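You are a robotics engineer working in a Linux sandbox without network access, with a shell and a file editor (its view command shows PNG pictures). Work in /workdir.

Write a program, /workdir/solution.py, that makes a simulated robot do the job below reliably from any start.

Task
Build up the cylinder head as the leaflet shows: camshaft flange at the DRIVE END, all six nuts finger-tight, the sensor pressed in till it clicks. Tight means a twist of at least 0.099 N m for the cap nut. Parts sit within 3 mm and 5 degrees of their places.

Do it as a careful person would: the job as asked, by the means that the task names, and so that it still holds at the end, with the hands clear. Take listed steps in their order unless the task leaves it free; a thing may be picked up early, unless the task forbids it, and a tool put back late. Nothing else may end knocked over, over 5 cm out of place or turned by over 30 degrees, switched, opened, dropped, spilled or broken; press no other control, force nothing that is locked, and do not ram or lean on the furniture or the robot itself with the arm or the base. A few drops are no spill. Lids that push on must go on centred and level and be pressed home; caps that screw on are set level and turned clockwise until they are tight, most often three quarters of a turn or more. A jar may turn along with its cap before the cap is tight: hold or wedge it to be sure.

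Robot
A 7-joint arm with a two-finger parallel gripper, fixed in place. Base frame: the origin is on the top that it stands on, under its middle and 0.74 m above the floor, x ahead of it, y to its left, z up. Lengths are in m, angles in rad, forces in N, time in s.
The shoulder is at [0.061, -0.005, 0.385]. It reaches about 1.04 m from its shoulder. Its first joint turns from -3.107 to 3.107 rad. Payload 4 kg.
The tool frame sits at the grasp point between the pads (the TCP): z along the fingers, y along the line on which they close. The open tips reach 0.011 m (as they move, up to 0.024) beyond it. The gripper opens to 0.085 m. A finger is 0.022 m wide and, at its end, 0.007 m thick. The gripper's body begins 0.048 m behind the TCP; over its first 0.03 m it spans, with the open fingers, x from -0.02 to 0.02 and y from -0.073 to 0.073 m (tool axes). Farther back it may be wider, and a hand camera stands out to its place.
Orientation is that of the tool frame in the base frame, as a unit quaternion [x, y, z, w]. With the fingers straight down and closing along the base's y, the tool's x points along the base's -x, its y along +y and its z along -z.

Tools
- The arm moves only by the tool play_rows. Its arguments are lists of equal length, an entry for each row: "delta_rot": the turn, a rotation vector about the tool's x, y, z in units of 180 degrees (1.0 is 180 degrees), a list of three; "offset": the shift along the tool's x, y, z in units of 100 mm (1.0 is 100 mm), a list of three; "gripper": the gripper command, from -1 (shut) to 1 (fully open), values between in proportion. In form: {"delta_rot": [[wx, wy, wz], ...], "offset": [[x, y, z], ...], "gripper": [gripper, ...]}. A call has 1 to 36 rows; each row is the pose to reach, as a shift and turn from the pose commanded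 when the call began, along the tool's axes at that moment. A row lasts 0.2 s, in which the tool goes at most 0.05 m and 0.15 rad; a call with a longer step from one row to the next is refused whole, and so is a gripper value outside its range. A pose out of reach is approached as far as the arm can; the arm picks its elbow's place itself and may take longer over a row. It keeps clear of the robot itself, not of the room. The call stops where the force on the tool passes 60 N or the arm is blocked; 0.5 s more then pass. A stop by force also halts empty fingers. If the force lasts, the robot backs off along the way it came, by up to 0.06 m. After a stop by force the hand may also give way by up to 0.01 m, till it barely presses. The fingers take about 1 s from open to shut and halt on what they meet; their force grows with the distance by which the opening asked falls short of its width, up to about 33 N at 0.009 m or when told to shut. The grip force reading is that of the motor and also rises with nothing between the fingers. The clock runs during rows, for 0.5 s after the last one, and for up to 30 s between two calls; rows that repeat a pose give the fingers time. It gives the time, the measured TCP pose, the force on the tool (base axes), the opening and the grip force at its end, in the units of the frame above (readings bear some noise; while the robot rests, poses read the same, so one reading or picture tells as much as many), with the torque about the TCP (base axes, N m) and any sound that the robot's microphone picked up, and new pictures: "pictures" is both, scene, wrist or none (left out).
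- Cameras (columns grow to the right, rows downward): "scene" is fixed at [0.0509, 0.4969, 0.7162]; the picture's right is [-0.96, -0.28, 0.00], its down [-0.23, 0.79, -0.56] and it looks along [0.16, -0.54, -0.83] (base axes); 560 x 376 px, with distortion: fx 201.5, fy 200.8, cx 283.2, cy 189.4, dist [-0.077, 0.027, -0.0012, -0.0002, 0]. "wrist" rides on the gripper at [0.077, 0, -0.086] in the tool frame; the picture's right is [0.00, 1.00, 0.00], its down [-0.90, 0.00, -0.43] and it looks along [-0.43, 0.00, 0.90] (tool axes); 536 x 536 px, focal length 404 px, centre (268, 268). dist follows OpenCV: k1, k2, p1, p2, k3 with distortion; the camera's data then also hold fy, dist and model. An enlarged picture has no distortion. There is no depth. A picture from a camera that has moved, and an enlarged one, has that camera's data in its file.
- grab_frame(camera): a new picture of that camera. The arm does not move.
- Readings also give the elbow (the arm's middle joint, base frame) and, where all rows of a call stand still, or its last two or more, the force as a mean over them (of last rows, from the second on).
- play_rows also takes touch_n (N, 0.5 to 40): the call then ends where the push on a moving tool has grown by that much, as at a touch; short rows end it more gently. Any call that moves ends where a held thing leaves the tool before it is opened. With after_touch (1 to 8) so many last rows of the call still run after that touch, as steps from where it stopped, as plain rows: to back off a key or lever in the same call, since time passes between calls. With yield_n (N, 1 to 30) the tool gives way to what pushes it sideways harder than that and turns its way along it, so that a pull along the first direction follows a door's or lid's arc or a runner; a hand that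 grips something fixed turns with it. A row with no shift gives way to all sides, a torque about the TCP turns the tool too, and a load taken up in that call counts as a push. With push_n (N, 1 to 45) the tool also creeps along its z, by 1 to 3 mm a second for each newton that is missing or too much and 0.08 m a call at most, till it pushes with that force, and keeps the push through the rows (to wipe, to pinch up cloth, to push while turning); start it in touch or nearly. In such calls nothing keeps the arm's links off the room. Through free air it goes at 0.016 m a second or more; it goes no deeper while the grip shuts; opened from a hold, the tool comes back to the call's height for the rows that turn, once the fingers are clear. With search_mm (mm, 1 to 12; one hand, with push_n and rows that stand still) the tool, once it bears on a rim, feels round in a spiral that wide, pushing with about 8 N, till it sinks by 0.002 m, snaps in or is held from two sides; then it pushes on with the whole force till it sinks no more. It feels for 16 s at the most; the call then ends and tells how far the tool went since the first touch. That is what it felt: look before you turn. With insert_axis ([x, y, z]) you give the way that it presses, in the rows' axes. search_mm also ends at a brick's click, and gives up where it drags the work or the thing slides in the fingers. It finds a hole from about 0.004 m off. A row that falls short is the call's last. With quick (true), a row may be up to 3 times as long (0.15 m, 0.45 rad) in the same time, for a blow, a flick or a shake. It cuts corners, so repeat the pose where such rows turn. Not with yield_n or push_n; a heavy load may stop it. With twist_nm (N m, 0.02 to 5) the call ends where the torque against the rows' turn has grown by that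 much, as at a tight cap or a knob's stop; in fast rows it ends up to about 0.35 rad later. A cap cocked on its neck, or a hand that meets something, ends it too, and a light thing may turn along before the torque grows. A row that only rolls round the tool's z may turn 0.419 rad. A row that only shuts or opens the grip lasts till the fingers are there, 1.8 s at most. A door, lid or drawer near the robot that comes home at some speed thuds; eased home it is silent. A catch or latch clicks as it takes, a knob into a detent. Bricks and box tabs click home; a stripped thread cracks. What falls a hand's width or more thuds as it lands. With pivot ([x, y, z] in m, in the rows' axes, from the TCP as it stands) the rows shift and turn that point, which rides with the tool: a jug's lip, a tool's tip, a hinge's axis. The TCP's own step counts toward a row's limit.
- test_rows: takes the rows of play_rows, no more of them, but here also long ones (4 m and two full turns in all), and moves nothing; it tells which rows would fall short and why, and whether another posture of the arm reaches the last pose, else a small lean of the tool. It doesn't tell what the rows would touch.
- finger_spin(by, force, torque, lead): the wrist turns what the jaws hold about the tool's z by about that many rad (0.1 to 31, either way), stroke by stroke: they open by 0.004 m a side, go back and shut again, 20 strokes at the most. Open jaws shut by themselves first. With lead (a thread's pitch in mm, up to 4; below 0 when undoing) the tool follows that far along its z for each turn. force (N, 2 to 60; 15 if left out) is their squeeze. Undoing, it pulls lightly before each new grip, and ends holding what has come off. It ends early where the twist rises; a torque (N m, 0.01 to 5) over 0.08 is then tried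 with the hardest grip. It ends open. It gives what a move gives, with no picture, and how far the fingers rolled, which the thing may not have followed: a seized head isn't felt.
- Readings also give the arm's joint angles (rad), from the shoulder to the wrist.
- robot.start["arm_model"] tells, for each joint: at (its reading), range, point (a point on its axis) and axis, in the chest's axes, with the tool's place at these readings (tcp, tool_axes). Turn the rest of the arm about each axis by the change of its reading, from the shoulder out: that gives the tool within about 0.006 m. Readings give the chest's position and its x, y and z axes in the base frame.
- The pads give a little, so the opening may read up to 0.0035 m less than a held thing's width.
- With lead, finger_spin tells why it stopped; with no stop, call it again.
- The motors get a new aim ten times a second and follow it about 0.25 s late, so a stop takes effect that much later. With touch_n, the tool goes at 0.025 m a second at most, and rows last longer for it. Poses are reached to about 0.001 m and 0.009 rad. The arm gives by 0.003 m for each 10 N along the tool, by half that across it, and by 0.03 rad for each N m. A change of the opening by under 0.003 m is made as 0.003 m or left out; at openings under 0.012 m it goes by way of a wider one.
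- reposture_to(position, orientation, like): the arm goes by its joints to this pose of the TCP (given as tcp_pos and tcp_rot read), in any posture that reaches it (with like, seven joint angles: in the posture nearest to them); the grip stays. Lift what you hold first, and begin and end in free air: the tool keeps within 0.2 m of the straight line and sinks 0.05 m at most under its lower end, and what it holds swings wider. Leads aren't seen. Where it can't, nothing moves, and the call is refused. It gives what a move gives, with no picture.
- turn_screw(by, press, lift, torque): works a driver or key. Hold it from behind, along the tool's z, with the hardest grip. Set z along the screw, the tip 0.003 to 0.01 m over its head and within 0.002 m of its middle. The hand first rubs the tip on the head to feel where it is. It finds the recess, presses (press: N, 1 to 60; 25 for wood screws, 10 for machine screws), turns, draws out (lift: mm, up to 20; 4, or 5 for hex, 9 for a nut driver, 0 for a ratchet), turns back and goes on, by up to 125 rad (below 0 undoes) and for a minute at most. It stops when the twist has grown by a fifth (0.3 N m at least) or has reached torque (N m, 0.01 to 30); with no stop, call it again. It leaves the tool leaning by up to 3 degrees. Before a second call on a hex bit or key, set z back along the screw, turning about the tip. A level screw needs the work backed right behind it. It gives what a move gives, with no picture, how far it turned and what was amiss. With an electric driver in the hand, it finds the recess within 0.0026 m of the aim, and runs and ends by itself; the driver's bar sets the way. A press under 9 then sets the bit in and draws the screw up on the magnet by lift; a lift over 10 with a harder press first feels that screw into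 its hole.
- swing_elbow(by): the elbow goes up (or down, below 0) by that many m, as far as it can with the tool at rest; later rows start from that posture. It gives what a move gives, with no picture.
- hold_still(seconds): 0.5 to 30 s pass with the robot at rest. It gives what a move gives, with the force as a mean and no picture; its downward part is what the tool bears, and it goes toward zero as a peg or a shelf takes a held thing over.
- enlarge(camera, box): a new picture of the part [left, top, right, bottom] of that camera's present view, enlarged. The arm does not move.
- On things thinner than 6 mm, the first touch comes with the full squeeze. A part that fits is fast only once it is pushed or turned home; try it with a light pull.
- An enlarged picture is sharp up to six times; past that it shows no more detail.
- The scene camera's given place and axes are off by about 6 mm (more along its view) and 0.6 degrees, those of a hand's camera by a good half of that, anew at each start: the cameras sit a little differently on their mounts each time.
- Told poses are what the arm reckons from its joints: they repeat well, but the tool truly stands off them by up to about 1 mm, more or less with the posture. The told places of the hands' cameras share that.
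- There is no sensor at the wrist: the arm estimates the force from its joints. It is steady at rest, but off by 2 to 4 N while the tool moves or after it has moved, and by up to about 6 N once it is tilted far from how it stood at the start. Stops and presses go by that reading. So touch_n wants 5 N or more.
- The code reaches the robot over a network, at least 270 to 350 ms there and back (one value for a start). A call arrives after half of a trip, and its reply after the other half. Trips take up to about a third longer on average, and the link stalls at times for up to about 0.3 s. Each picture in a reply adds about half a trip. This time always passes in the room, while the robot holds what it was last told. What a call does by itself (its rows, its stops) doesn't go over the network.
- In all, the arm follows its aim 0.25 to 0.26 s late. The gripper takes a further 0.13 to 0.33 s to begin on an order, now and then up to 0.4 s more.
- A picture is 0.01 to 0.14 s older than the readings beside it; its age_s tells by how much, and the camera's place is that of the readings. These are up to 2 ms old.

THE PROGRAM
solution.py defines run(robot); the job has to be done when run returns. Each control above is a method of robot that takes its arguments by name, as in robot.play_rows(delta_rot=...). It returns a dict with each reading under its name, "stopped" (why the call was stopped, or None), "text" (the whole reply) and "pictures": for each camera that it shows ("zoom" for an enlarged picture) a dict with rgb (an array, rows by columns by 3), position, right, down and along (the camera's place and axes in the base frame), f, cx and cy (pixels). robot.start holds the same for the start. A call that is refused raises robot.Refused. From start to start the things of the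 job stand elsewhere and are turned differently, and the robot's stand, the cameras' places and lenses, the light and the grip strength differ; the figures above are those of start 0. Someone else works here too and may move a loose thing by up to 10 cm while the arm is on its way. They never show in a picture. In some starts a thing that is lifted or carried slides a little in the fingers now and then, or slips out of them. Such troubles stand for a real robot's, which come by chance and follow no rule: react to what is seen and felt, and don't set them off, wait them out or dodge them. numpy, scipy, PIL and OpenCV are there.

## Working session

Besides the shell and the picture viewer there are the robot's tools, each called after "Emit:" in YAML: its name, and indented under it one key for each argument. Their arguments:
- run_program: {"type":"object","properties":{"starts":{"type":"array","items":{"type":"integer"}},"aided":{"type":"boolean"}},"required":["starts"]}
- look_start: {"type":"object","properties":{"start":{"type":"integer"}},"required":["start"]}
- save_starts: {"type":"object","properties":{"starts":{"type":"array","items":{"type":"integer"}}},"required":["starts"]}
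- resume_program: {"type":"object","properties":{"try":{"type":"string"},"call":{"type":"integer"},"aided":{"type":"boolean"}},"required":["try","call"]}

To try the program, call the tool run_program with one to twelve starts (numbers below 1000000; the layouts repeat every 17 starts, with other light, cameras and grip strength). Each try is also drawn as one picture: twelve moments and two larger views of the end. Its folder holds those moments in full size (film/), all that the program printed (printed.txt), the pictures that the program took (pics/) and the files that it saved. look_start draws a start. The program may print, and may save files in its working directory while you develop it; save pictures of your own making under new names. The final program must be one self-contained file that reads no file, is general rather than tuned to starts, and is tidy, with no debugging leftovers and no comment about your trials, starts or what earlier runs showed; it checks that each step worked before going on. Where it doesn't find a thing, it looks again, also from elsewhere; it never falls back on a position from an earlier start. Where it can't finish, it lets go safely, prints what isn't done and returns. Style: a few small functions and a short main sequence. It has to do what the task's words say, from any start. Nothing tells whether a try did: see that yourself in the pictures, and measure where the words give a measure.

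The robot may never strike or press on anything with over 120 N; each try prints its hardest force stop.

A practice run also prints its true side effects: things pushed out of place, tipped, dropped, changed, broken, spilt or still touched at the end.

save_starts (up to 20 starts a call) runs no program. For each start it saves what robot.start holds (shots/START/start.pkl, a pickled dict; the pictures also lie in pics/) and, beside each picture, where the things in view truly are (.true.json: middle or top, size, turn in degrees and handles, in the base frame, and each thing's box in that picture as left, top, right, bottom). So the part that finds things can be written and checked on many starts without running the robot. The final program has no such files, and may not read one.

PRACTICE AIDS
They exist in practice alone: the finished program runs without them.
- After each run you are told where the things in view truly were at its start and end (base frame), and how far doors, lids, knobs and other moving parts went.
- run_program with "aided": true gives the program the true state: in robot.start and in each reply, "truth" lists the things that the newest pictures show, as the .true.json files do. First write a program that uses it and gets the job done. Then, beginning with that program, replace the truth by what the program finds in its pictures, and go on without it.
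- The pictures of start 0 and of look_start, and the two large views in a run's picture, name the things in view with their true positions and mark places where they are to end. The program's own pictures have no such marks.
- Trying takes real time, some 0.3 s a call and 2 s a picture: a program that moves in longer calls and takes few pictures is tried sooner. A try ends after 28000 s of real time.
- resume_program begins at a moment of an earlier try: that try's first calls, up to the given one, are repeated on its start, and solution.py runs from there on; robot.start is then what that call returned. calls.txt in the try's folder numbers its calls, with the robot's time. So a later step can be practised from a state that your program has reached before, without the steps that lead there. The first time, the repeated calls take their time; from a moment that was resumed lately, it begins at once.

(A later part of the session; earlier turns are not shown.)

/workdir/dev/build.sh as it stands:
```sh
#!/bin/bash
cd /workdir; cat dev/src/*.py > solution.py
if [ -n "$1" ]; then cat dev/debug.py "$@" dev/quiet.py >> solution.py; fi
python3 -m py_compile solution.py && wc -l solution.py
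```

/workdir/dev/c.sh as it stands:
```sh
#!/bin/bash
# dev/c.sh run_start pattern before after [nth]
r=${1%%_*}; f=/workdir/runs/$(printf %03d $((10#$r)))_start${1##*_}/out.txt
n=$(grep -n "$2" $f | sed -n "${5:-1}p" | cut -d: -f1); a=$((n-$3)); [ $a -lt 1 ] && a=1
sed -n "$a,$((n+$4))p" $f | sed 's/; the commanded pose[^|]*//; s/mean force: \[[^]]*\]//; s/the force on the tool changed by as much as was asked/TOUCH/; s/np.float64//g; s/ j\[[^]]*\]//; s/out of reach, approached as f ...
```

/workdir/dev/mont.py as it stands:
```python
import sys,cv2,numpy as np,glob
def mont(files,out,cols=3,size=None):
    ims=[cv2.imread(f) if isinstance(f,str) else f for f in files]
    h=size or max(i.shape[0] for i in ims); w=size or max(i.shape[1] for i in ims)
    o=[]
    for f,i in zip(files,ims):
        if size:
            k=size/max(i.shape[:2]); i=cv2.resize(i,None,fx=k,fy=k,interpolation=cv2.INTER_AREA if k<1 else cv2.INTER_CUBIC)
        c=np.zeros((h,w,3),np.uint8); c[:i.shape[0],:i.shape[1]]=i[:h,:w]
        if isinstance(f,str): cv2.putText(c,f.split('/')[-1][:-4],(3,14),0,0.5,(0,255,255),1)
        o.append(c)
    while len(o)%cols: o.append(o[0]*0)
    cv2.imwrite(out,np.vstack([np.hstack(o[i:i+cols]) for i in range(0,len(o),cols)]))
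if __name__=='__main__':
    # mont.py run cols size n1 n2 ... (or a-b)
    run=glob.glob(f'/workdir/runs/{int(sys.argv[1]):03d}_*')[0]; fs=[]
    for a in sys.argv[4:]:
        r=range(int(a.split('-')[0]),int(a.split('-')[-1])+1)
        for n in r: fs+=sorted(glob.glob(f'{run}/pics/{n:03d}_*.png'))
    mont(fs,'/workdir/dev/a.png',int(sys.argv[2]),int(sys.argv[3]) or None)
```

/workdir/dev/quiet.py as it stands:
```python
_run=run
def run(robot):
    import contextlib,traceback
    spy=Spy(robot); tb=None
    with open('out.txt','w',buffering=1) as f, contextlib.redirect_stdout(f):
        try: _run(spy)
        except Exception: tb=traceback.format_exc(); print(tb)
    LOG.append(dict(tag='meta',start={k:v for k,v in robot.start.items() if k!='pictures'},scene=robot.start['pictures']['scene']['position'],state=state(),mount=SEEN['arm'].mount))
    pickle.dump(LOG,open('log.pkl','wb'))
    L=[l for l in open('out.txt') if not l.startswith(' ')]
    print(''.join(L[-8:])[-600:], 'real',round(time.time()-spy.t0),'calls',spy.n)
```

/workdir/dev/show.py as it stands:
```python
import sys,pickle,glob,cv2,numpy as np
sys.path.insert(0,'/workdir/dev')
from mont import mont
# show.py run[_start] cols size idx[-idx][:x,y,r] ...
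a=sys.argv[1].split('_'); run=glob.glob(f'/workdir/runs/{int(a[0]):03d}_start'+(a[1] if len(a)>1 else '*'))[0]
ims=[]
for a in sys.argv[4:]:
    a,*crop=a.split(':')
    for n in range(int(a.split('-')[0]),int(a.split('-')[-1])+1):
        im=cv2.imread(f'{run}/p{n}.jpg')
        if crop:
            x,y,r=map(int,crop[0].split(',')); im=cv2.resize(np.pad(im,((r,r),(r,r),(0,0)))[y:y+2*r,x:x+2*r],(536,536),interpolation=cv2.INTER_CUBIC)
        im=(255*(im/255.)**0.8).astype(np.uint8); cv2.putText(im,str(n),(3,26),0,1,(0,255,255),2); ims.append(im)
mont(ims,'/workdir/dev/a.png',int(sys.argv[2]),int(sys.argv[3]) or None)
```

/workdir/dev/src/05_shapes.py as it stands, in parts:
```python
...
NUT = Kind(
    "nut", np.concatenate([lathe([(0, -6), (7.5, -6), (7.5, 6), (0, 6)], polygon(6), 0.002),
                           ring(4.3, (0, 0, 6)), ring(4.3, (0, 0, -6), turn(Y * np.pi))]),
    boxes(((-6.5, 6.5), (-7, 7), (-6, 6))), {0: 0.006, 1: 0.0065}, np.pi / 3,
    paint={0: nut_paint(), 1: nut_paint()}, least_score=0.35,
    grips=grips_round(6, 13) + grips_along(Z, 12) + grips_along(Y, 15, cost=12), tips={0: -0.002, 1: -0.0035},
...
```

```bash
cd /workdir; for r in runs/02[789]_* runs/03[01]_*; do grep -E "left the tool" $r/out.txt | grep "^  \[" | sed "s#^#${r#runs/} #" | sed -E 's/ +\[[0-9]+\] ([a-z_<]+).* (t[0-9]+) (H\[[^]]*\]).*/ \1 \2 \3/'; done | sed 's/start//; s/\.[0-9]//g' | paste - - - | cut -c1-170; ls -d runs/02[789]_* runs/03[01]_* | wc -l
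```

```text
027_1 travel<carry t201 H[-396,-110,89]	027_1 travel<carry t1146 H[75,-119,91]	027_3 travel<carry t803 H[353,-81,80]
027_3 travel<carry t1592 H[-415,-17,70]	027_5 travel<carry t247 H[-204,-119,96]	027_5 travel<carry t295 H[-245,-120,90]
027_5 travel<carry t441 H[405,-47,69]	027_5 travel<carry t478 H[-299,-182,38]	028_20 travel<carry t140 H[-455,-134,91]
028_20 travel<carry t262 H[-322,-211,90]	028_20 travel<carry t314 H[43,-116,112]	028_20 travel<carry t364 H[-222,-121,89]
028_23 travel<carry t212 H[-320,-77,91]	028_23 travel<carry t394 H[431,-56,80]	028_26 travel<carry t220 H[-433,-77,90]
028_28 travel<carry t278 H[-26,-102,148]	028_29 travel<carry t1254 H[242,-74,168]	028_31 travel<carry t144 H[-151,-143,119]
028_31 travel<carry t275 H[-348,-113,90]	028_32 travel<carry t1720 H[-245,6,191]	030_18 travel<carry t192 H[-320,-111,99]
030_18 travel<carry t214 H[-220,-117,119]	030_18 travel<carry t282 H[67,110,89]	030_18 travel<carry t454 H[295,-66,89]
030_18 travel<carry t501 H[294,-54,89]	030_18 travel<carry t1297 H[304,-27,91]	030_33 move<carry t1682 H[-267,10,58]
030_33 travel<carry t1939 H[196,35,231]	030_33 travel<carry t2043 H[188,39,189]	030_33 fit_part<run t2044 H[187,40,231]
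030_33 fit_part<run t2231 H[187,42,228]	030_34 travel<carry t206 H[-381,-32,90]	030_34 travel<carry t377 H[-96,-124,139]
031_36 travel<carry t395 H[-4,-132,90]	031_40 travel<carry t1690 H[-427,-129,80]	031_40 travel<carry t1744 H[-423,-136,80]
031_40 fit_part<run t1805 H[-401,-179,74]	031_42 travel<carry t244 H[92,-117,112]	031_66 travel<carry t269 H[-34,-120,120]
031_67 travel<carry t145 H[-222,-119,100]	031_67 travel<carry t360 H[277,-99,89]	031_67 travel<carry t399 H[116,-146,130]
45grep: runs/029_start2/out.txt: No such file or directory
```

```bash
cd /workdir; cat > dev/stress2.py <<'E'
CHANCE.update({'tappet':0.7,'bearing cap':0.8,'sensor':0.9,'camshaft':0.35})
_steps=steps
def steps(): return [s for s in _steps() if s[0] is not NUT]
E
dev/build.sh dev/stress.py dev/stress2.py
```

```text
1901 solution.py
```

Emit:
run_program:
  starts: [1,3,4,5,6,7,8,9,11,12,13,16]
  aided: true

```text
start 1: the program ran to its end; ended at 1551 s after 628 calls; force stops 0; side effects: none; picture: runs/034_start1/film.png
truly, at the start (base frame, m): bucket tappet middle [0.36, -0.146, 0.016], turned -60.0 degrees; bucket tappet middle [0.498, -0.02, 0.013], turned 10.0 degrees; bucket tappet middle [0.499, -0.193, 0.013], turned 151.0 degrees; bucket tappet middle [0.427, -0.122, 0.016], turned 80.0 degrees; bucket tappet middle [0.383, -0.271, 0.013], turned -2.0 degrees; bucket tappet middle [0.285, -0.314, 0.013], turned -40.0 degrees; bucket tappet middle [0.172, 0.243, 0.013], turned -22.0 degrees; bucket tappet middle [0.145, -0.138, 0.013], turned -25.0 degrees; camshaft middle [0.393, 0.177, 0.034], turned 86.0 degrees; bearing cap middle [0.306, 0.686, 0.013], turned 124.0 degrees; bearing cap middle [0.098, 0.549, 0.011], turned 0.0 degrees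; bearing cap middle [0.359, 0.536, 0.014], turned 172.0 degrees; cap nut middle [0.245, 0.535, 0.009], turned -104.0 degrees; cap nut middle [0.313, 0.532, 0.009], turned -76.0 degrees; cap nut middle [0.251, 0.622, 0.009], turned 171.0 degrees; cap nut middle [0.304, 0.59, 0.009], turned 102.0 degrees
truly, at the end (base frame, m): bucket tappet middle [0.275, 0.286, 0.092], turned 84.0 degrees; bucket tappet middle [0.275, 0.25, 0.092], turned -120.0 degrees; bucket tappet middle [0.275, 0.098, 0.092], turned -100.0 degrees; bucket tappet middle [0.275, 0.322, 0.092], turned -42.0 degrees; bucket tappet middle [0.275, 0.358, 0.092], turned 119.0 degrees; camshaft middle [0.275, 0.197, 0.131], turned 90.0 degrees; bearing cap middle [0.275, 0.022, 0.142], turned 90.0 degrees; bearing cap middle [0.275, 0.21, 0.142], turned 90.0 degrees; bearing cap middle [0.365, 0.122, 0.04], turned 40.0 degrees; cap nut middle [0.315, 0.445, 0.006], turned -127.0 degrees; cap nut middle [0.245, 0.535, 0.009], turned -104.0 degrees; cap nut middle [0.313, 0.532, 0.009], turned -76.0 degrees; cap nut middle [0.251, 0.622, 0.009], turned 171.0 degrees; cap nut middle [0.304, 0.59, 0.009], turned 102.0 degrees; camshaft sensor middle [0.229, 0.34, 0.102], turned -96.0 degrees; camshaft rest middle [0.393, 0.187, 0.019], turned 86.0 degrees
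the bearing cap is not where it was; trying again
GAVEUP bearing cap gave up searching [('[-88,-90,40]', 78)] pics 113 152
the sensor did not come up with the fingers; trying again
DROP sensor row 8/14 [-356,-84,81]
the sensor slipped out of the fingers; trying again
the fingers met something above the sensor; trying again
RECOVERED sensor 3
The cylinder head is built up.
 real 2406 calls 628

start 3: the program ran to its end; ended at 645 s after 296 calls; force stops 0; side effects: cam rest on the floor; cam shaft on the floor; picture: runs/034_start3/film.png
truly, at the start (base frame, m): bucket tappet middle [0.554, -0.235, 0.013], turned -45.0 degrees; bucket tappet middle [0.403, -0.119, 0.016], turned 8.0 degrees; bucket tappet middle [0.228, -0.09, 0.013], turned 43.0 degrees; bucket tappet middle [0.273, -0.354, 0.013], turned -27.0 degrees; bucket tappet middle [0.418, -0.191, 0.016], turned -12.0 degrees; bucket tappet middle [0.547, -0.119, 0.013], turned 39.0 degrees; bucket tappet middle [0.393, -0.247, 0.016], turned -26.0 degrees; bucket tappet middle [0.461, -0.346, 0.013], turned -126.0 degrees; camshaft middle [0.519, 0.188, 0.034], turned 91.0 degrees; bearing cap middle [0.16, 0.58, 0.011], turned -20.0 degrees; bearing cap middle [0.466, 0.487, 0.014], turned 33.0 degrees; bearing cap middle [0.398, 0.402, 0.013], turned -62.0 degrees; cap nut middle [0.355, 0.619, 0.006], turned -173.0 degrees; camshaft sensor middle [0.303, -0.207, 0.014], turned 115.0 degrees
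truly, at the end (base frame, m): bucket tappet middle [0.325, 0.236, 0.092], turned 61.0 degrees; bucket tappet middle [0.325, 0.272, 0.092], turned -140.0 degrees; bucket tappet middle [0.325, 0.308, 0.092], turned 68.0 degrees; bucket tappet middle [0.325, 0.084, 0.092], turned 152.0 degrees; bucket tappet middle [0.325, 0.12, 0.092], turned -175.0 degrees; bucket tappet middle [0.325, 0.2, 0.092], turned 46.0 degrees; bearing cap middle [0.16, 0.58, 0.011], turned -20.0 degrees; bearing cap middle [0.466, 0.487, 0.014], turned 33.0 degrees; bearing cap middle [0.398, 0.402, 0.013], turned -62.0 degrees; cap nut middle [0.128, 0.381, 0.006], turned -72.0 degrees; cap nut middle [0.355, 0.619, 0.006], turned -173.0 degrees; cylinder head leaflet middle [-0.033, 0.484, 0.133], turned 90.0 degrees
RECOVERED tappet 2
DROP tappet row 12/25 [-262,-28,90]
the tappet slipped out of the fingers; trying again
RECOVERED tappet 1
DROP camshaft row 11/18 [-7,-70,213]
the camshaft slipped out of the fingers; trying again
GAVEUP camshaft gave up searching [('[-43,-388,-719]', 37)] pics 70 84
Stopped: gave up searching. Not fitted: {'camshaft': 1, 'bearing cap': 3, 'sensor': 1}
 real 1056 calls 296

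start 4: the program ran to its end; ended at 1578 s after 653 calls; force stops 0; side effects: cam cap on the floor; picture: runs/034_start4/film.png
truly, at the start (base frame, m): bucket tappet middle [0.23, -0.418, 0.016], turned -53.0 degrees; bucket tappet middle [-0.052, -0.384, 0.013], turned 118.0 degrees; bucket tappet middle [0.16, -0.444, 0.016], turned -11.0 degrees; bucket tappet middle [0.054, -0.567, 0.013], turned 179.0 degrees; bucket tappet middle [0.039, -0.272, 0.013], turned 71.0 degrees; bucket tappet middle [-0.058, -0.496, 0.013], turned 156.0 degrees; bucket tappet middle [0.092, -0.383, 0.016], turned 91.0 degrees; bucket tappet middle [0.115, -0.6, 0.013], turned -72.0 degrees; camshaft middle [0.43, -0.245, 0.034], turned 57.0 degrees; bearing cap middle [0.673, 0.285, 0.011], turned -36.0 degrees; bearing cap middle [0.657, 0.198, 0.014], turned 38.0 degrees; bearing cap middle [0.662, 0.031, 0.014], turned 157.0 degrees; cap nut middle [0.608, 0.057, 0.009], turned -168.0 degrees; cap nut middle [0.435, 0.121, 0.006], turned 45.0 degrees; cap nut middle [0.543, 0.103, 0.009], turned 67.0 degrees; cap nut middle [0.58, 0.089, 0.009], turned 49.0 degrees
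truly, at the end (base frame, m): bucket tappet middle [0.238, -0.222, 0.092], turned 42.0 degrees; bucket tappet middle [0.264, -0.196, 0.092], turned 74.0 degrees; bucket tappet middle [0.289, -0.171, 0.092], turned 99.0 degrees; bucket tappet middle [0.417, -0.135, 0.111], turned -9.0 degrees; bucket tappet middle [0.314, -0.145, 0.092], turned -109.0 degrees; bucket tappet middle [0.422, -0.037, 0.092], turned -74.0 degrees; bucket tappet middle [0.447, -0.012, 0.092], turned -138.0 degrees; bucket tappet middle [0.397, -0.063, 0.092], turned 3.0 degrees; camshaft middle [0.334, -0.126, 0.131], turned 45.0 degrees; bearing cap middle [0.21, -0.249, 0.142], turned -135.0 degrees; bearing cap middle [0.344, -0.116, 0.142], turned 45.0 degrees; bearing cap middle [0.574, -0.754, -0.73], turned 12.0 degrees; cap nut middle [0.435, 0.121, 0.006], turned 45.0 degrees; camshaft sensor middle [0.402, 0.008, 0.102], turned -141.0 degrees; cylinder head leaflet middle [0.282, 0.268, 0.133], turned 60.0 degrees; camshaft rest middle [0.435, -0.236, 0.019], turned 57.0 degrees
DROP bearing cap row 5/16 [-280,-206,90]
the bearing cap slipped out of the fingers; trying again
GAVEUP bearing cap gave up searching [('[-287,-614,-730]', 90)] pics 157 172
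DROP sensor row 14/24 [-268,-138,81]
the sensor slipped out of the fingers; trying again
the fingers met something above the sensor; trying again
RECOVERED sensor 2
The cylinder head is built up.
 real 2310 calls 653

start 5: the program ran to its end; ended at 1311 s after 533 calls; force stops 0; side effects: none; picture: runs/034_start5/film.png
truly, at the start (base frame, m): bucket tappet middle [0.35, -0.085, 0.016], turned 35.0 degrees; bucket tappet middle [0.349, -0.184, 0.016], turned -6.0 degrees; bucket tappet middle [0.356, -0.279, 0.013], turned -125.0 degrees; bucket tappet middle [0.408, -0.023, 0.013], turned 139.0 degrees; bucket tappet middle [0.443, -0.273, 0.013], turned -67.0 degrees; bucket tappet middle [0.306, -0.265, 0.013], turned 1.0 degrees; bucket tappet middle [0.195, -0.11, 0.014], turned -38.0 degrees; bucket tappet middle [0.242, -0.255, 0.015], turned 90.0 degrees; camshaft middle [0.502, 0.21, 0.021], turned 92.0 degrees; bearing cap middle [0.359, 0.44, 0.013], turned 10.0 degrees; bearing cap middle [0.288, 0.679, 0.013], turned 148.0 degrees; bearing cap middle [0.189, 0.5, 0.011], turned -5.0 degrees; cap nut middle [0.367, 0.653, 0.009], turned -81.0 degrees; camshaft sensor middle [0.389, 0.087, 0.011], turned -38.0 degrees; camshaft rest middle [0.44, 0.211, 0.019], turned 90.0 degrees; sensor stand middle [0.292, -0.077, 0.012], turned 90.0 degrees
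truly, at the end (base frame, m): bucket tappet middle [0.275, 0.062, 0.092], turned 86.0 degrees; bucket tappet middle [0.274, 0.17, 0.092], turned 79.0 degrees; bucket tappet middle [0.275, 0.098, 0.092], turned 84.0 degrees; bucket tappet middle [0.275, 0.134, 0.092], turned -130.0 degrees; camshaft middle [0.275, 0.197, 0.131], turned 90.0 degrees; bearing cap middle [0.275, 0.022, 0.142], turned -90.0 degrees; bearing cap middle [0.406, 0.41, 0.01], turned 109.0 degrees; bearing cap middle [0.275, 0.211, 0.142], turned -90.0 degrees; cap nut middle [0.432, 0.442, 0.006], turned 5.0 degrees; cap nut middle [0.367, 0.653, 0.009], turned -81.0 degrees; camshaft sensor middle [0.372, 0.003, 0.011], turned 167.0 degrees; sensor stand middle [0.292, -0.077, 0.012], turned 90.0 degrees; camshaft rest middle [0.441, 0.211, 0.019], turned 91.0 degrees
the fingers met something above the sensor; trying again
the fingers met something above the sensor; trying again
the fingers met something above the sensor; trying again
the fingers met something above the sensor; trying again
the fingers met something above the sensor; trying again
the fingers met something above the sensor; trying again
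GAVEUP sensor gave up searching [] pics 116 173
The cylinder head is built up.
 real 2182 calls 533

start 6: the program ran to its end; ended at 2927 s after 1064 calls; force stops 0; side effects: none; picture: runs/034_start6/film.png
truly, at the start (base frame, m): bucket tappet middle [0.512, -0.235, 0.013], turned -58.0 degrees; bucket tappet middle [0.392, -0.046, 0.016], turned -86.0 degrees; bucket tappet middle [0.468, -0.1, 0.016], turned 102.0 degrees; bucket tappet middle [0.34, -0.138, 0.016], turned 154.0 degrees; bucket tappet middle [0.197, -0.23, 0.013], turned -148.0 degrees; bucket tappet middle [0.402, -0.129, 0.016], turned 166.0 degrees; bucket tappet middle [0.545, -0.08, 0.013], turned 14.0 degrees; bucket tappet middle [0.43, -0.253, 0.013], turned -22.0 degrees; camshaft middle [0.476, 0.246, 0.034], turned 98.0 degrees; bearing cap middle [0.374, 0.547, 0.014], turned -60.0 degrees; bearing cap middle [0.355, 0.77, 0.011], turned -111.0 degrees; bearing cap middle [0.252, 0.744, 0.011], turned -127.0 degrees; camshaft sensor middle [0.147, -0.017, 0.011], turned -14.0 degrees; sensor stand middle [0.342, -0.027, 0.012], turned 90.0 degrees; camshaft rest middle [0.475, 0.256, 0.019], turned 98.0 degrees
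truly, at the end (base frame, m): bucket tappet middle [0.325, 0.22, 0.092], turned -43.0 degrees; bucket tappet middle [0.325, 0.408, 0.092], turned -102.0 degrees; bucket tappet middle [0.325, 0.112, 0.092], turned -152.0 degrees; bucket tappet middle [0.325, 0.3, 0.092], turned 62.0 degrees; bucket tappet middle [0.325, 0.372, 0.092], turned -8.0 degrees; bucket tappet middle [0.326, 0.184, 0.092], turned -56.0 degrees; bucket tappet middle [0.325, 0.148, 0.092], turned 89.0 degrees; bucket tappet middle [0.325, 0.336, 0.092], turned 84.0 degrees; camshaft middle [0.461, 0.221, 0.034], turned 88.0 degrees; bearing cap middle [0.374, 0.547, 0.014], turned -60.0 degrees; bearing cap middle [0.355, 0.77, 0.011], turned -111.0 degrees; bearing cap middle [0.252, 0.744, 0.011], turned -127.0 degrees; cap nut middle [0.462, 0.569, 0.009], turned 108.0 degrees; cap nut middle [0.381, 0.646, 0.009], turned 55.0 degrees; camshaft sensor middle [0.147, -0.017, 0.011], turned -14.0 degrees; camshaft rest middle [0.481, 0.232, 0.019], turned 102.0 degrees
the camshaft did not come up with the fingers; trying again
the camshaft did not come up with the fingers; trying again
the camshaft did not come up with the fingers; trying again
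the camshaft did not come up with the fingers; trying again
the camshaft did not come up with the fingers; trying again
the camshaft did not come up with the fingers; trying again
GAVEUP camshaft gave up searching [] pics 173 223
Stopped: gave up searching. Not fitted: {'camshaft': 1, 'bearing cap': 3, 'sensor': 1}
 real 3861 calls 1064

start 7: the program ran to its end; ended at 1582 s after 679 calls; force stops 0; side effects: none; picture: runs/034_start7/film.png
truly, at the start (base frame, m): bucket tappet middle [0.449, -0.026, 0.016], turned 147.0 degrees; bucket tappet middle [0.2, -0.011, 0.013], turned -89.0 degrees; bucket tappet middle [0.41, 0.052, 0.013], turned -152.0 degrees; bucket tappet middle [0.357, -0.23, 0.013], turned -48.0 degrees; bucket tappet middle [0.427, -0.094, 0.016], turned -123.0 degrees; bucket tappet middle [0.529, -0.073, 0.015], turned -171.0 degrees; bucket tappet middle [0.36, -0.142, 0.016], turned 124.0 degrees; bucket tappet middle [0.413, 0.136, 0.013], turned 13.0 degrees; camshaft middle [0.506, 0.24, 0.034], turned 86.0 degrees; bearing cap middle [0.45, 0.517, 0.013], turned 23.0 degrees; bearing cap middle [0.181, 0.38, 0.011], turned -94.0 degrees; bearing cap middle [0.402, 0.791, 0.011], turned -165.0 degrees; cap nut middle [0.373, 0.549, 0.009], turned 88.0 degrees; cap nut middle [0.187, 0.735, 0.006], turned -50.0 degrees; camshaft sensor middle [0.32, -0.082, 0.014], turned -3.0 degrees; camshaft rest middle [0.507, 0.25, 0.019], turned 86.0 degrees
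truly, at the end (base frame, m): bucket tappet middle [0.325, 0.3, 0.092], turned -160.0 degrees; bucket tappet middle [0.325, 0.408, 0.092], turned -94.0 degrees; bucket tappet middle [0.325, 0.336, 0.092], turned 110.0 degrees; bucket tappet middle [0.325, 0.372, 0.092], turned 101.0 degrees; camshaft middle [0.325, 0.247, 0.131], turned 90.0 degrees; bearing cap middle [0.452, 0.301, 0.01], turned -159.0 degrees; bearing cap middle [0.325, 0.26, 0.142], turned -90.0 degrees; cap nut middle [0.187, 0.735, 0.006], turned -50.0 degrees; camshaft sensor middle [0.279, 0.39, 0.102], turned 68.0 degrees; cylinder head leaflet middle [-0.037, 0.465, 0.133], turned 80.0 degrees; camshaft rest middle [0.506, 0.249, 0.019], turned 86.0 degrees
the bearing cap slipped out of the fingers; trying again
RECOVERED bearing cap 1
the bearing cap is not where it was; trying again
GAVEUP bearing cap gave up searching [('[2,-125,36]', 90)] pics 145 157
DROP sensor row 3/22 [-341,-47,81]
the sensor slipped out of the fingers; trying again
RECOVERED sensor 1
The cylinder head is built up.
 real 2375 calls 679

start 8: the program ran to its end; ended at 1549 s after 670 calls; force stops 0; side effects: none; picture: runs/034_start8/film.png
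truly, at the start (base frame, m): bucket tappet middle [0.418, -0.262, 0.013], turned -104.0 degrees; bucket tappet middle [0.435, -0.099, 0.016], turned -57.0 degrees; bucket tappet middle [0.328, -0.083, 0.016], turned -120.0 degrees; bucket tappet middle [0.414, 0.023, 0.013], turned 174.0 degrees; bucket tappet middle [0.514, -0.245, 0.013], turned -21.0 degrees; bucket tappet middle [0.27, -0.265, 0.013], turned -116.0 degrees; bucket tappet middle [0.166, -0.115, 0.013], turned -45.0 degrees; bucket tappet middle [0.429, 0.164, 0.013], turned 107.0 degrees; camshaft middle [0.506, 0.246, 0.034], turned 93.0 degrees; bearing cap middle [0.242, 0.698, 0.013], turned 42.0 degrees; bearing cap middle [0.359, 0.754, 0.011], turned 178.0 degrees; bearing cap middle [0.415, 0.49, 0.013], turned 14.0 degrees; cap nut middle [0.309, 0.667, 0.009], turned 174.0 degrees; cap nut middle [0.176, 0.625, 0.006], turned -157.0 degrees; camshaft sensor middle [0.237, 0.031, 0.011], turned -132.0 degrees; sensor stand middle [0.342, -0.027, 0.012], turned 90.0 degrees
truly, at the end (base frame, m): bucket tappet middle [0.325, 0.336, 0.092], turned -30.0 degrees; bucket tappet middle [0.325, 0.408, 0.092], turned 42.0 degrees; bucket tappet middle [0.325, 0.3, 0.092], turned 76.0 degrees; bucket tappet middle [0.325, 0.373, 0.092], turned 36.0 degrees; camshaft middle [0.325, 0.247, 0.131], turned 90.0 degrees; bearing cap middle [0.324, 0.26, 0.142], turned -90.0 degrees; bearing cap middle [0.326, 0.448, 0.142], turned 90.0 degrees; cap nut middle [0.309, 0.667, 0.009], turned 174.0 degrees; cap nut middle [0.176, 0.625, 0.006], turned -157.0 degrees; camshaft sensor middle [0.279, 0.39, 0.102], turned 90.0 degrees; camshaft rest middle [0.54, 0.255, 0.019], turned 87.0 degrees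; cylinder head leaflet middle [0.003, 0.619, 0.133], turned 85.0 degrees
RECOVERED bearing cap 1
DROP bearing cap row 7/16 [219,-55,220]
the bearing cap slipped out of the fingers; trying again
RECOVERED bearing cap 1
DROP sensor row 19/36 [-261,-71,130]
the sensor slipped out of the fingers; trying again
RECOVERED sensor 1
The cylinder head is built up.
 real 2346 calls 670

start 9: the program ran to its end; ended at 1422 s after 661 calls; force stops 0; side effects: none; picture: runs/034_start9/film.png
truly, at the start (base frame, m): bucket tappet middle [0.346, -0.099, 0.016], turned 142.0 degrees; bucket tappet middle [0.193, -0.146, 0.013], turned -179.0 degrees; bucket tappet middle [0.412, 0.159, 0.013], turned -42.0 degrees; bucket tappet middle [0.393, -0.271, 0.013], turned 179.0 degrees; bucket tappet middle [0.477, -0.019, 0.016], turned -37.0 degrees; bucket tappet middle [0.546, -0.01, 0.013], turned -68.0 degrees; bucket tappet middle [0.249, -0.044, 0.015], turned 83.0 degrees; bucket tappet middle [0.495, -0.236, 0.013], turned -88.0 degrees; camshaft middle [0.495, 0.27, 0.034], turned 93.0 degrees; bearing cap middle [0.341, 0.574, 0.014], turned -12.0 degrees; bearing cap middle [0.365, 0.758, 0.011], turned 72.0 degrees; bearing cap middle [0.436, 0.595, 0.014], turned 14.0 degrees; camshaft rest middle [0.495, 0.281, 0.019], turned 93.0 degrees
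truly, at the end (base frame, m): bucket tappet middle [0.325, 0.372, 0.092], turned -44.0 degrees; bucket tappet middle [0.325, 0.408, 0.092], turned 147.0 degrees; bucket tappet middle [0.325, 0.3, 0.092], turned -62.0 degrees; bucket tappet middle [0.325, 0.336, 0.092], turned 90.0 degrees; camshaft middle [0.325, 0.247, 0.131], turned 90.0 degrees; bearing cap middle [0.325, 0.072, 0.142], turned 90.0 degrees; bearing cap middle [0.325, 0.448, 0.142], turned 90.0 degrees; bearing cap middle [0.325, 0.259, 0.142], turned -90.0 degrees; cap nut middle [0.274, 0.538, 0.009], turned 160.0 degrees; cap nut middle [0.177, 0.49, 0.006], turned 59.0 degrees; camshaft sensor middle [0.279, 0.39, 0.102], turned -34.0 degrees; camshaft rest middle [0.495, 0.281, 0.019], turned 92.0 degrees; cylinder head leaflet middle [-0.021, 0.545, 0.133], turned 100.0 degrees
DROP bearing cap row 16/24 [262,-9,150]
the bearing cap slipped out of the fingers; trying again
the bearing cap slipped out of the fingers; trying again
RECOVERED bearing cap 2
DROP sensor row 7/14 [-283,-117,81]
the sensor slipped out of the fingers; trying again
RECOVERED sensor 1
The cylinder head is built up.
 real 2073 calls 661

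start 11: the program ran to its end; ended at 2042 s after 805 calls; force stops 0; side effects: none; picture: runs/034_start11/film.png
truly, at the start (base frame, m): bucket tappet middle [0.382, -0.397, 0.013], turned 49.0 degrees; bucket tappet middle [0.041, -0.469, 0.015], turned 36.0 degrees; bucket tappet middle [0.308, -0.457, 0.013], turned 94.0 degrees; bucket tappet middle [0.207, -0.585, 0.013], turned 87.0 degrees; bucket tappet middle [0.018, -0.316, 0.013], turned -56.0 degrees; bucket tappet middle [0.373, -0.225, 0.013], turned -163.0 degrees; bucket tappet middle [0.08, -0.553, 0.013], turned 10.0 degrees; bucket tappet middle [0.07, -0.195, 0.013], turned -105.0 degrees; camshaft middle [0.453, -0.24, 0.034], turned 45.0 degrees; bearing cap middle [0.576, -0.003, 0.013], turned 81.0 degrees; bearing cap middle [0.499, 0.084, 0.013], turned 158.0 degrees; bearing cap middle [0.76, 0.051, 0.014], turned -38.0 degrees; cap nut middle [0.579, 0.134, 0.009], turned 31.0 degrees; cap nut middle [0.599, 0.066, 0.009], turned 87.0 degrees; cap nut middle [0.647, 0.041, 0.009], turned -144.0 degrees; cap nut middle [0.765, 0.124, 0.006], turned -31.0 degrees
truly, at the end (base frame, m): bucket tappet middle [0.396, -0.063, 0.092], turned -153.0 degrees; bucket tappet middle [0.289, -0.171, 0.092], turned 151.0 degrees; bucket tappet middle [0.238, -0.221, 0.092], turned 108.0 degrees; bucket tappet middle [0.314, -0.145, 0.092], turned -123.0 degrees; bucket tappet middle [0.34, -0.301, 0.013], turned -46.0 degrees; bucket tappet middle [0.422, -0.038, 0.092], turned 41.0 degrees; bucket tappet middle [0.393, -0.257, 0.013], turned 9.0 degrees; bucket tappet middle [0.371, -0.089, 0.092], turned -15.0 degrees; camshaft middle [0.334, -0.126, 0.131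], turned 45.0 degrees; bearing cap middle [0.21, -0.249, 0.142], turned 45.0 degrees; bearing cap middle [0.476, 0.017, 0.142], turned 45.0 degrees; bearing cap middle [0.342, -0.117, 0.142], turned 45.0 degrees; cap nut middle [0.599, 0.066, 0.009], turned 87.0 degrees; cap nut middle [0.647, 0.041, 0.009], turned -144.0 degrees; cap nut middle [0.765, 0.124, 0.006], turned -31.0 degrees; camshaft sensor middle [0.402, 0.008, 0.102], turned -28.0 degrees
RECOVERED bearing cap 1
DROP bearing cap row 3/19 [264,34,220]
the bearing cap slipped out of the fingers; trying again
RECOVERED bearing cap 1
DROP sensor row 10/14 [-321,-173,99]
the sensor slipped out of the fingers; trying again
RECOVERED sensor 1
The cylinder head is built up.
 real 2923 calls 805

start 12: the program ran to its end; ended at 1858 s after 745 calls; force stops 0; side effects: cam tappet on the floor; picture: runs/034_start12/film.png
truly, at the start (base frame, m): bucket tappet middle [0.121, -0.492, 0.013], turned 4.0 degrees; bucket tappet middle [0.274, -0.424, 0.016], turned -104.0 degrees; bucket tappet middle [0.196, -0.312, 0.016], turned -26.0 degrees; bucket tappet middle [0.248, -0.342, 0.016], turned -95.0 degrees; bucket tappet middle [0.116, -0.279, 0.016], turned -139.0 degrees; bucket tappet middle [0.052, -0.386, 0.013], turned 74.0 degrees; bucket tappet middle [0.202, -0.526, 0.013], turned 177.0 degrees; bucket tappet middle [0.146, -0.385, 0.016], turned 9.0 degrees; camshaft middle [0.513, -0.149, 0.034], turned 38.0 degrees; bearing cap middle [0.888, 0.218, 0.011], turned -111.0 degrees; bearing cap middle [0.73, 0.339, 0.011], turned -75.0 degrees; bearing cap middle [0.827, 0.135, 0.014], turned -8.0 degrees; cap nut middle [0.719, -0.001, 0.007], turned 144.0 degrees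; cap nut middle [0.675, 0.09, 0.009], turned 101.0 degrees; cap nut middle [0.758, 0.08, 0.009], turned -94.0 degrees; cap nut middle [0.707, 0.109, 0.009], turned -103.0 degrees
truly, at the end (base frame, m): bucket tappet middle [0.484, -0.04, 0.111], turned -126.0 degrees; bucket tappet middle [0.334, -0.126, 0.092], turned 14.0 degrees; bucket tappet middle [0.518, 0.058, 0.092], turned -176.0 degrees; bucket tappet middle [0.424, -0.1, 0.11], turned -118.0 degrees; bucket tappet middle [0.442, -0.018, 0.092], turned -34.0 degrees; bucket tappet middle [0.309, -0.15, 0.092], turned -89.0 degrees; bucket tappet middle [0.385, -0.074, 0.092], turned -49.0 degrees; camshaft middle [0.405, -0.055, 0.131], turned 45.0 degrees; bearing cap middle [0.546, 0.087, 0.142], turned 45.0 degrees; bearing cap middle [0.414, -0.047, 0.142], turned -135.0 degrees; bearing cap middle [0.28, -0.179, 0.142], turned -135.0 degrees; cap nut middle [0.719, -0.001, 0.007], turned 144.0 degrees; cap nut middle [0.675, 0.09, 0.009], turned 101.0 degrees; cap nut middle [0.758, 0.08, 0.009], turned -94.0 degrees; cap nut middle [0.707, 0.109, 0.009], turned -103.0 degrees; camshaft sensor middle [0.473, 0.078, 0.102], turned -7.0 degrees
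RECOVERED tappet 1
DROP camshaft row 9/15 [-21,-48,211]
the camshaft slipped out of the fingers; trying again
RECOVERED camshaft 1
DROP sensor row 10/15 [-292,-144,80]
the sensor slipped out of the fingers; trying again
RECOVERED sensor 1
The cylinder head is built up.
 real 2864 calls 745

start 13: the program ran to its end; ended at 1634 s after 626 calls; force stops 0; side effects: none; picture: runs/034_start13/film.png
truly, at the start (base frame, m): bucket tappet middle [0.134, -0.263, 0.016], turned -75.0 degrees; bucket tappet middle [0.288, -0.361, 0.016], turned 114.0 degrees; bucket tappet middle [0.224, -0.288, 0.016], turned -87.0 degrees; bucket tappet middle [0.109, -0.427, 0.013], turned -171.0 degrees; bucket tappet middle [0.018, -0.261, 0.013], turned -128.0 degrees; bucket tappet middle [0.19, -0.237, 0.016], turned 124.0 degrees; bucket tappet middle [0.37, -0.219, 0.013], turned 160.0 degrees; bucket tappet middle [0.219, -0.181, 0.016], turned 24.0 degrees; camshaft middle [0.576, -0.117, 0.034], turned 45.0 degrees; bearing cap middle [0.634, 0.288, 0.013], turned 70.0 degrees; bearing cap middle [0.816, 0.143, 0.014], turned 35.0 degrees; bearing cap middle [0.836, 0.339, 0.011], turned -145.0 degrees; cap nut middle [0.677, 0.183, 0.009], turned 18.0 degrees; cap nut middle [0.624, 0.193, 0.009], turned 19.0 degrees; cap nut middle [0.769, 0.105, 0.009], turned -5.0 degrees; cap nut middle [0.734, 0.187, 0.009], turned 8.0 degrees
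truly, at the end (base frame, m): bucket tappet middle [0.396, -0.065, 0.092], turned 33.0 degrees; bucket tappet middle [0.37, -0.089, 0.092], turned 123.0 degrees; bucket tappet middle [0.477, 0.017, 0.092], turned 34.0 degrees; bucket tappet middle [0.421, -0.039, 0.092], turned 149.0 degrees; bucket tappet middle [0.344, -0.116, 0.092], turned 53.0 degrees; bucket tappet middle [0.502, 0.043, 0.092], turned -145.0 degrees; bucket tappet middle [0.554, 0.094, 0.092], turned 99.0 degrees; bucket tappet middle [0.529, 0.069, 0.092], turned -124.0 degrees; camshaft middle [0.44, -0.02, 0.131], turned 45.0 degrees; bearing cap middle [0.582, 0.122, 0.142], turned 44.0 degrees; bearing cap middle [0.449, -0.011, 0.142], turned 45.0 degrees; bearing cap middle [0.316, -0.143, 0.142], turned 45.0 degrees; cap nut middle [0.677, 0.183, 0.009], turned 18.0 degrees; cap nut middle [0.624, 0.193, 0.009], turned 19.0 degrees; cap nut middle [0.769, 0.105, 0.009], turned -5.0 degrees; cap nut middle [0.734, 0.187, 0.009], turned 8.0 degrees
there is no room to take the sensor; trying again
there is no room to take the sensor; trying again
there is no room to take the sensor; trying again
there is no room to take the sensor; trying again
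there is no room to take the sensor; trying again
there is no room to take the sensor; trying again
GAVEUP sensor gave up searching [] pics 134 183
The cylinder head is built up.
 real 2469 calls 626

start 16: the program ran to its end; ended at 1707 s after 713 calls; force stops 0; side effects: none; picture: runs/034_start16/film.png
truly, at the start (base frame, m): bucket tappet middle [0.178, -0.209, 0.013], turned 43.0 degrees; bucket tappet middle [0.439, -0.268, 0.013], turned 122.0 degrees; bucket tappet middle [0.467, -0.116, 0.016], turned 12.0 degrees; bucket tappet middle [0.201, -0.056, 0.013], turned 96.0 degrees; bucket tappet middle [0.369, -0.139, 0.016], turned -6.0 degrees; bucket tappet middle [0.291, -0.293, 0.013], turned -177.0 degrees; bucket tappet middle [0.487, -0.333, 0.013], turned 42.0 degrees; bucket tappet middle [0.369, -0.283, 0.013], turned 66.0 degrees; camshaft middle [0.506, 0.197, 0.034], turned 85.0 degrees; bearing cap middle [0.366, 0.514, 0.014], turned 156.0 degrees; bearing cap middle [0.478, 0.722, 0.011], turned -119.0 degrees; bearing cap middle [0.473, 0.624, 0.014], turned 180.0 degrees; cap nut middle [0.461, 0.553, 0.009], turned 129.0 degrees; cap nut middle [0.309, 0.521, 0.009], turned 3.0 degrees; cap nut middle [0.447, 0.506, 0.009], turned 13.0 degrees; cap nut middle [0.369, 0.576, 0.009], turned 95.0 degrees
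truly, at the end (base frame, m): bucket tappet middle [0.325, 0.25, 0.092], turned -132.0 degrees; bucket tappet middle [0.325, 0.134, 0.092], turned 106.0 degrees; bucket tappet middle [0.325, 0.098, 0.092], turned 139.0 degrees; bucket tappet middle [0.325, 0.322, 0.092], turned 53.0 degrees; bucket tappet middle [0.325, 0.062, 0.092], turned -42.0 degrees; bucket tappet middle [0.325, 0.286, 0.092], turned 78.0 degrees; camshaft middle [0.325, 0.197, 0.131], turned 90.0 degrees; bearing cap middle [0.325, 0.398, 0.142], turned 90.0 degrees; bearing cap middle [0.325, 0.211, 0.142], turned -90.0 degrees; bearing cap middle [0.325, 0.022, 0.142], turned 90.0 degrees; cap nut middle [0.461, 0.553, 0.009], turned 129.0 degrees; cap nut middle [0.309, 0.521, 0.009], turned 3.0 degrees; cap nut middle [0.447, 0.506, 0.009], turned 13.0 degrees; cap nut middle [0.369, 0.576, 0.009], turned 95.0 degrees; cap nut middle [0.231, 0.723, 0.006], turned -38.0 degrees; cap nut middle [0.216, 0.543, 0.006], turned -94.0 degrees
RECOVERED bearing cap 1
DROP bearing cap row 4/12 [252,-24,190]
the bearing cap slipped out of the fingers; trying again
RECOVERED bearing cap 1
DROP sensor row 8/13 [-343,-101,80]
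the sensor slipped out of the fingers; trying again
RECOVERED sensor 1
The cylinder head is built up.
 real 2646 calls 713
```

```bash
cd /workdir; for s in 1 3 4 5 6 7 8 9 11 12 13 16; do f=runs/034_start$s/out.txt; echo "== $s drops $(grep -c ^DROP $f)"; grep -n -v "^ " $f | grep -v -E "slipped out|RECOVERED [a-z ]* 1$|DROP|built up" | sed 's/; trying again//; s/the //g' | awk -F: '{k=$2; if(k==p){c++}else{if(p!="")printf "%s x%d | ", l, c; l=$0; c=1} p=k} END{print l" x"c}' | cut -c1-900; done
```

```text
== 1 drops 10
149:RECOVERED tappet 2 x1 | 398:tappet is not where it was x1 | 479:RECOVERED tappet 3 x1 | 657:bearing cap is not where it was x5 | 766:GAVEUP bearing cap gave up searching [('[-88,-90,40]', 78)] pics 113 152 x1 | 796:sensor did not come up with fingers x1 | 880:fingers met something above sensor x1 | 942:RECOVERED sensor 3 x1
== 3 drops 7
349:RECOVERED tappet 2 x1 | 446:GAVEUP camshaft gave up searching [('[-43,-388,-719]', 37)] pics 70 84 x1 | 447:Stopped: gave up searching. Not fitted: {'camshaft': 1, 'bearing cap': 3, 'sensor': 1} x1
== 4 drops 9
420:tappet is not where it was x7 | 565:GAVEUP tappet gave up searching [('[40,-65,111]', 0)] pics 73 115 x1 | 680:RECOVERED tappet 2 x1 | 764:bearing cap is not in its place x1 | 856:GAVEUP bearing cap gave up searching [('[-287,-614,-730]', 90)] pics 157 172 x1 | 910:fingers met something above sensor x1 | 970:RECOVERED sensor 2 x1
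== 5 drops 6
362:RECOVERED tappet 2 x1 | 451:bearing cap is not where it was x2 | 505:RECOVERED bearing cap 3 x1 | 552:bearing cap is not where it was x1 | 567:GAVEUP bearing cap gave up searching [('[200,-131,10]', 90)] pics 99 113 x1 | 583:sensor is not where it was x1 | 645:fingers met something above sensor x6 | 788:GAVEUP sensor gave up searching [] pics 116 173 x1
== 6 drops 8
74:tappet is not home x1 | 99:tappet is not where it was x1 | 134:RECOVERED tappet 2 x1 | 237:tappet does not go in; putting it down x17 | 815:GAVEUP tappet tappet would not go into its place [('[-72,-24,110]', 91)] pics 31 119 x1 | 1195:camshaft did not come up with fingers x7 | 1425:GAVEUP camshaft gave up searching [] pics 173 223 x1 | 1426:Stopped: gave up searching. Not fitted: {'camshaft': 1, 'bearing cap': 3, 'sensor': 1} x1
== 7 drops 10
624:camshaft is not home x1 | 675:bearing cap is not in its place x1 | 856:bearing cap is not where it was x1 | 872:GAVEUP bearing cap gave up searching [('[2,-125,36]', 90)] pics 145 157 x1
== 8 drops 10
51:RECOVERED tappet 0 x1 | 83:tappet is not where it was x1 | 107:tappet sits badly in fingers; putting it down x1 | 138:RECOVERED tappet 2 x1 | 172:fingers met something above tappet x6 | 344:RECOVERED tappet 7 x1 | 399:tappet is not home x1 | 424:tappet is not where it was x1 | 530:RECOVERED tappet 2 x1
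== 9 drops 10
228:tappet is not where it was x1 | 325:RECOVERED tappet 3 x1 | 876:RECOVERED bearing cap 2 x1
== 11 drops 9
48:tappet did not come up with fingers x1 | 119:RECOVERED tappet 2 x1 | 155:tappet is not where it was x7 | 314:GAVEUP tappet gave up searching [('[-134,-128,13]', 0), ('[-59,-133,13]', 0)] pics 25 73 x1 | 330:tappet is not where it was x1 | 389:RECOVERED tappet 2 x1 | 616:tappet is not where it was x7 | 763:GAVEUP tappet gave up searching [('[-134,-128,13]', 0), ('[-59,-133,13]', 0)] pics 119 165 x1 | 848:fingers met something above bearing cap x2 | 956:RECOVERED bearing cap 3 x1
== 12 drops 7
89:tappet is not where it was x2 | 143:RECOVERED tappet 3 x1 | 196:fingers met something above tappet x1 | 298:reposture_to was refused: it found no way there; nothing moved; putting it down x1 | 309:tappet was let go on way x1 | 351:RECOVERED tappet 3 x1 | 430:fingers met something above tappet x1 | 450:tappet is not where it was x3 | 563:tappet did not come up with fingers x1 | 583:tappet is not where it was x2 | 609:GAVEUP tappet gave up searching [('[-31,-46,110]', 90), ('[1143,-1173,-724]', 90)] pics 71 119 x1 | 639:tappet is not home x1 | 658:tappet is not where it was x8 | 843:GAVEUP tappet gave up searching [('[43,-7,118]', 180), ('[-31,-46,110]', 90), ('[1143,-1173,-724]', 90)] pics 119 168 x1
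== 13 drops 6
289:RECOVERED tappet 2 x1 | 339:tappet is not where it was x1 | 370:RECOVERED tappet 2 x1 | 702:bearing cap is not home x1 | 727:RECOVERED bearing cap 2 x1 | 743:sensor is not in its place x1 | 764:there is no room to take sensor x7 | 897:GAVEUP sensor gave up searching [] pics 134 183 x1
== 16 drops 7
95:tappet is not home x1 | 114:tappet is not where it was x1 | 150:RECOVERED tappet 2 x1 | 298:tappet did not come up with fingers x1 | 368:RECOVERED tappet 2 x1 | 404:tappet is not where it was x3 | 510:tappet did not come up with fingers x1 | 530:tappet is not where it was x2 | 609:RECOVERED tappet 7 x1 | 638:tappet is not where it was x7 | 830:GAVEUP tappet gave up searching [('[27,581,15]', 90)] pics 114 172 x1
```

```bash
cd /workdir; W=130 dev/c.sh 34_13 'sensor is not in its place' 15 14; python3 dev/show.py 34_13 4 330 135-138
```

```text
 plan sensor q0 [-286,-16,27] ax[0,0,100] s0.51 c5 w19 True True
  [510] g<travel  n20 t1158 H[-287.6,-17.1,113.0] L8 F[0,1,1] w35.7 e2 
  [511] pic 134 approach
 locate sensor q0 [-286,-16,25] ax[0,0,100] s0.52 d[0,1,-2,0,0,14]
 find sensor: 
  [512] g<move  n1 t1160 H[-286.8,-16.0,95.3] L8 F[0,1,2] w35.7 e1 
  [513] g<feel touch_n=8 n4 t1162 H[-287.0,-16.9,56.0] L8 F[2,1,2] w35.7 e-0 
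  [514] g<grip  n1 t1164 H[-287.0,-16.9,56.1] L8 F[2,1,2] w18.9 e-0 
  [515] g<feel touch_n=25 n1 t1165 H[-287.1,-16.5,63.8] L8 F[1,1,0] w18.9 e-0 
  [516] g<travel  n34 t1172 H[129.7,49.1,231.3] L8 F[0,0,0] w49.7 e-11 
  [517] g<travel  n1 t1174 H[129.7,48.8,230.4] L8 F[0,0,0] w0.0 e-11 
DROP sensor row 32/36 [130,49,230]
  [518] g<grip  n1 t1176 H[129.7,48.8,230.3] L8 F[0,0,0] w28.8 e-11 
  [519] g<move  n2 t1177 H[129.2,48.9,286.3] L8 F[1,1,0] w28.8 e-11 
  [520] pic 135 inspect
the sensor is not in its place; trying again
  [521] g<fit_part  n2 t1179 H[129.4,49.0,341.3] L8 F[0,1,0] w28.8 e-10 
  [522] raise_elbow<fit_part swing_elbow [0.1,0.4,-0.4,1.6,0.3,1.1,1.8] t1181 H[129.3,48.8,340.9] L8 F[0,0,1] w28.8 e-5 OOR: row 1
  [523] g<travel  n17 t1186 H[180.8,60.0,229.2] L26 F[0,0,0] w84.9 e-0 
  [524] pic 136 view_spot
  [525] g<travel  n5 t1189 H[64.5,34.5,230.6] L13 F[0,0,0] w84.9 e1 
  [526] pic 137 view_spot
  [527] g<travel  n5 t1191 H[100.5,119.7,229.8] L25 F[0,0,2] w85.1 e-0 
  [528] pic 138 view_spot
 find sensor:  q0 [120,-132,24] ax[0,0,100] s0.33
 find sensor:  q1 [144,25,107] ax[-97,-21,-8] s0.81
 locate sensor q0 [130,46,107] ax[0,0,100] s0.00 d[0,0,0,2,-4,1]
 strays []
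  [529] g<travel  n13 t1205 H[165.6,62.9,272.9] L0 F[0,0,1] w85.1 e-5 
  [530] pic 139 view_spot
```

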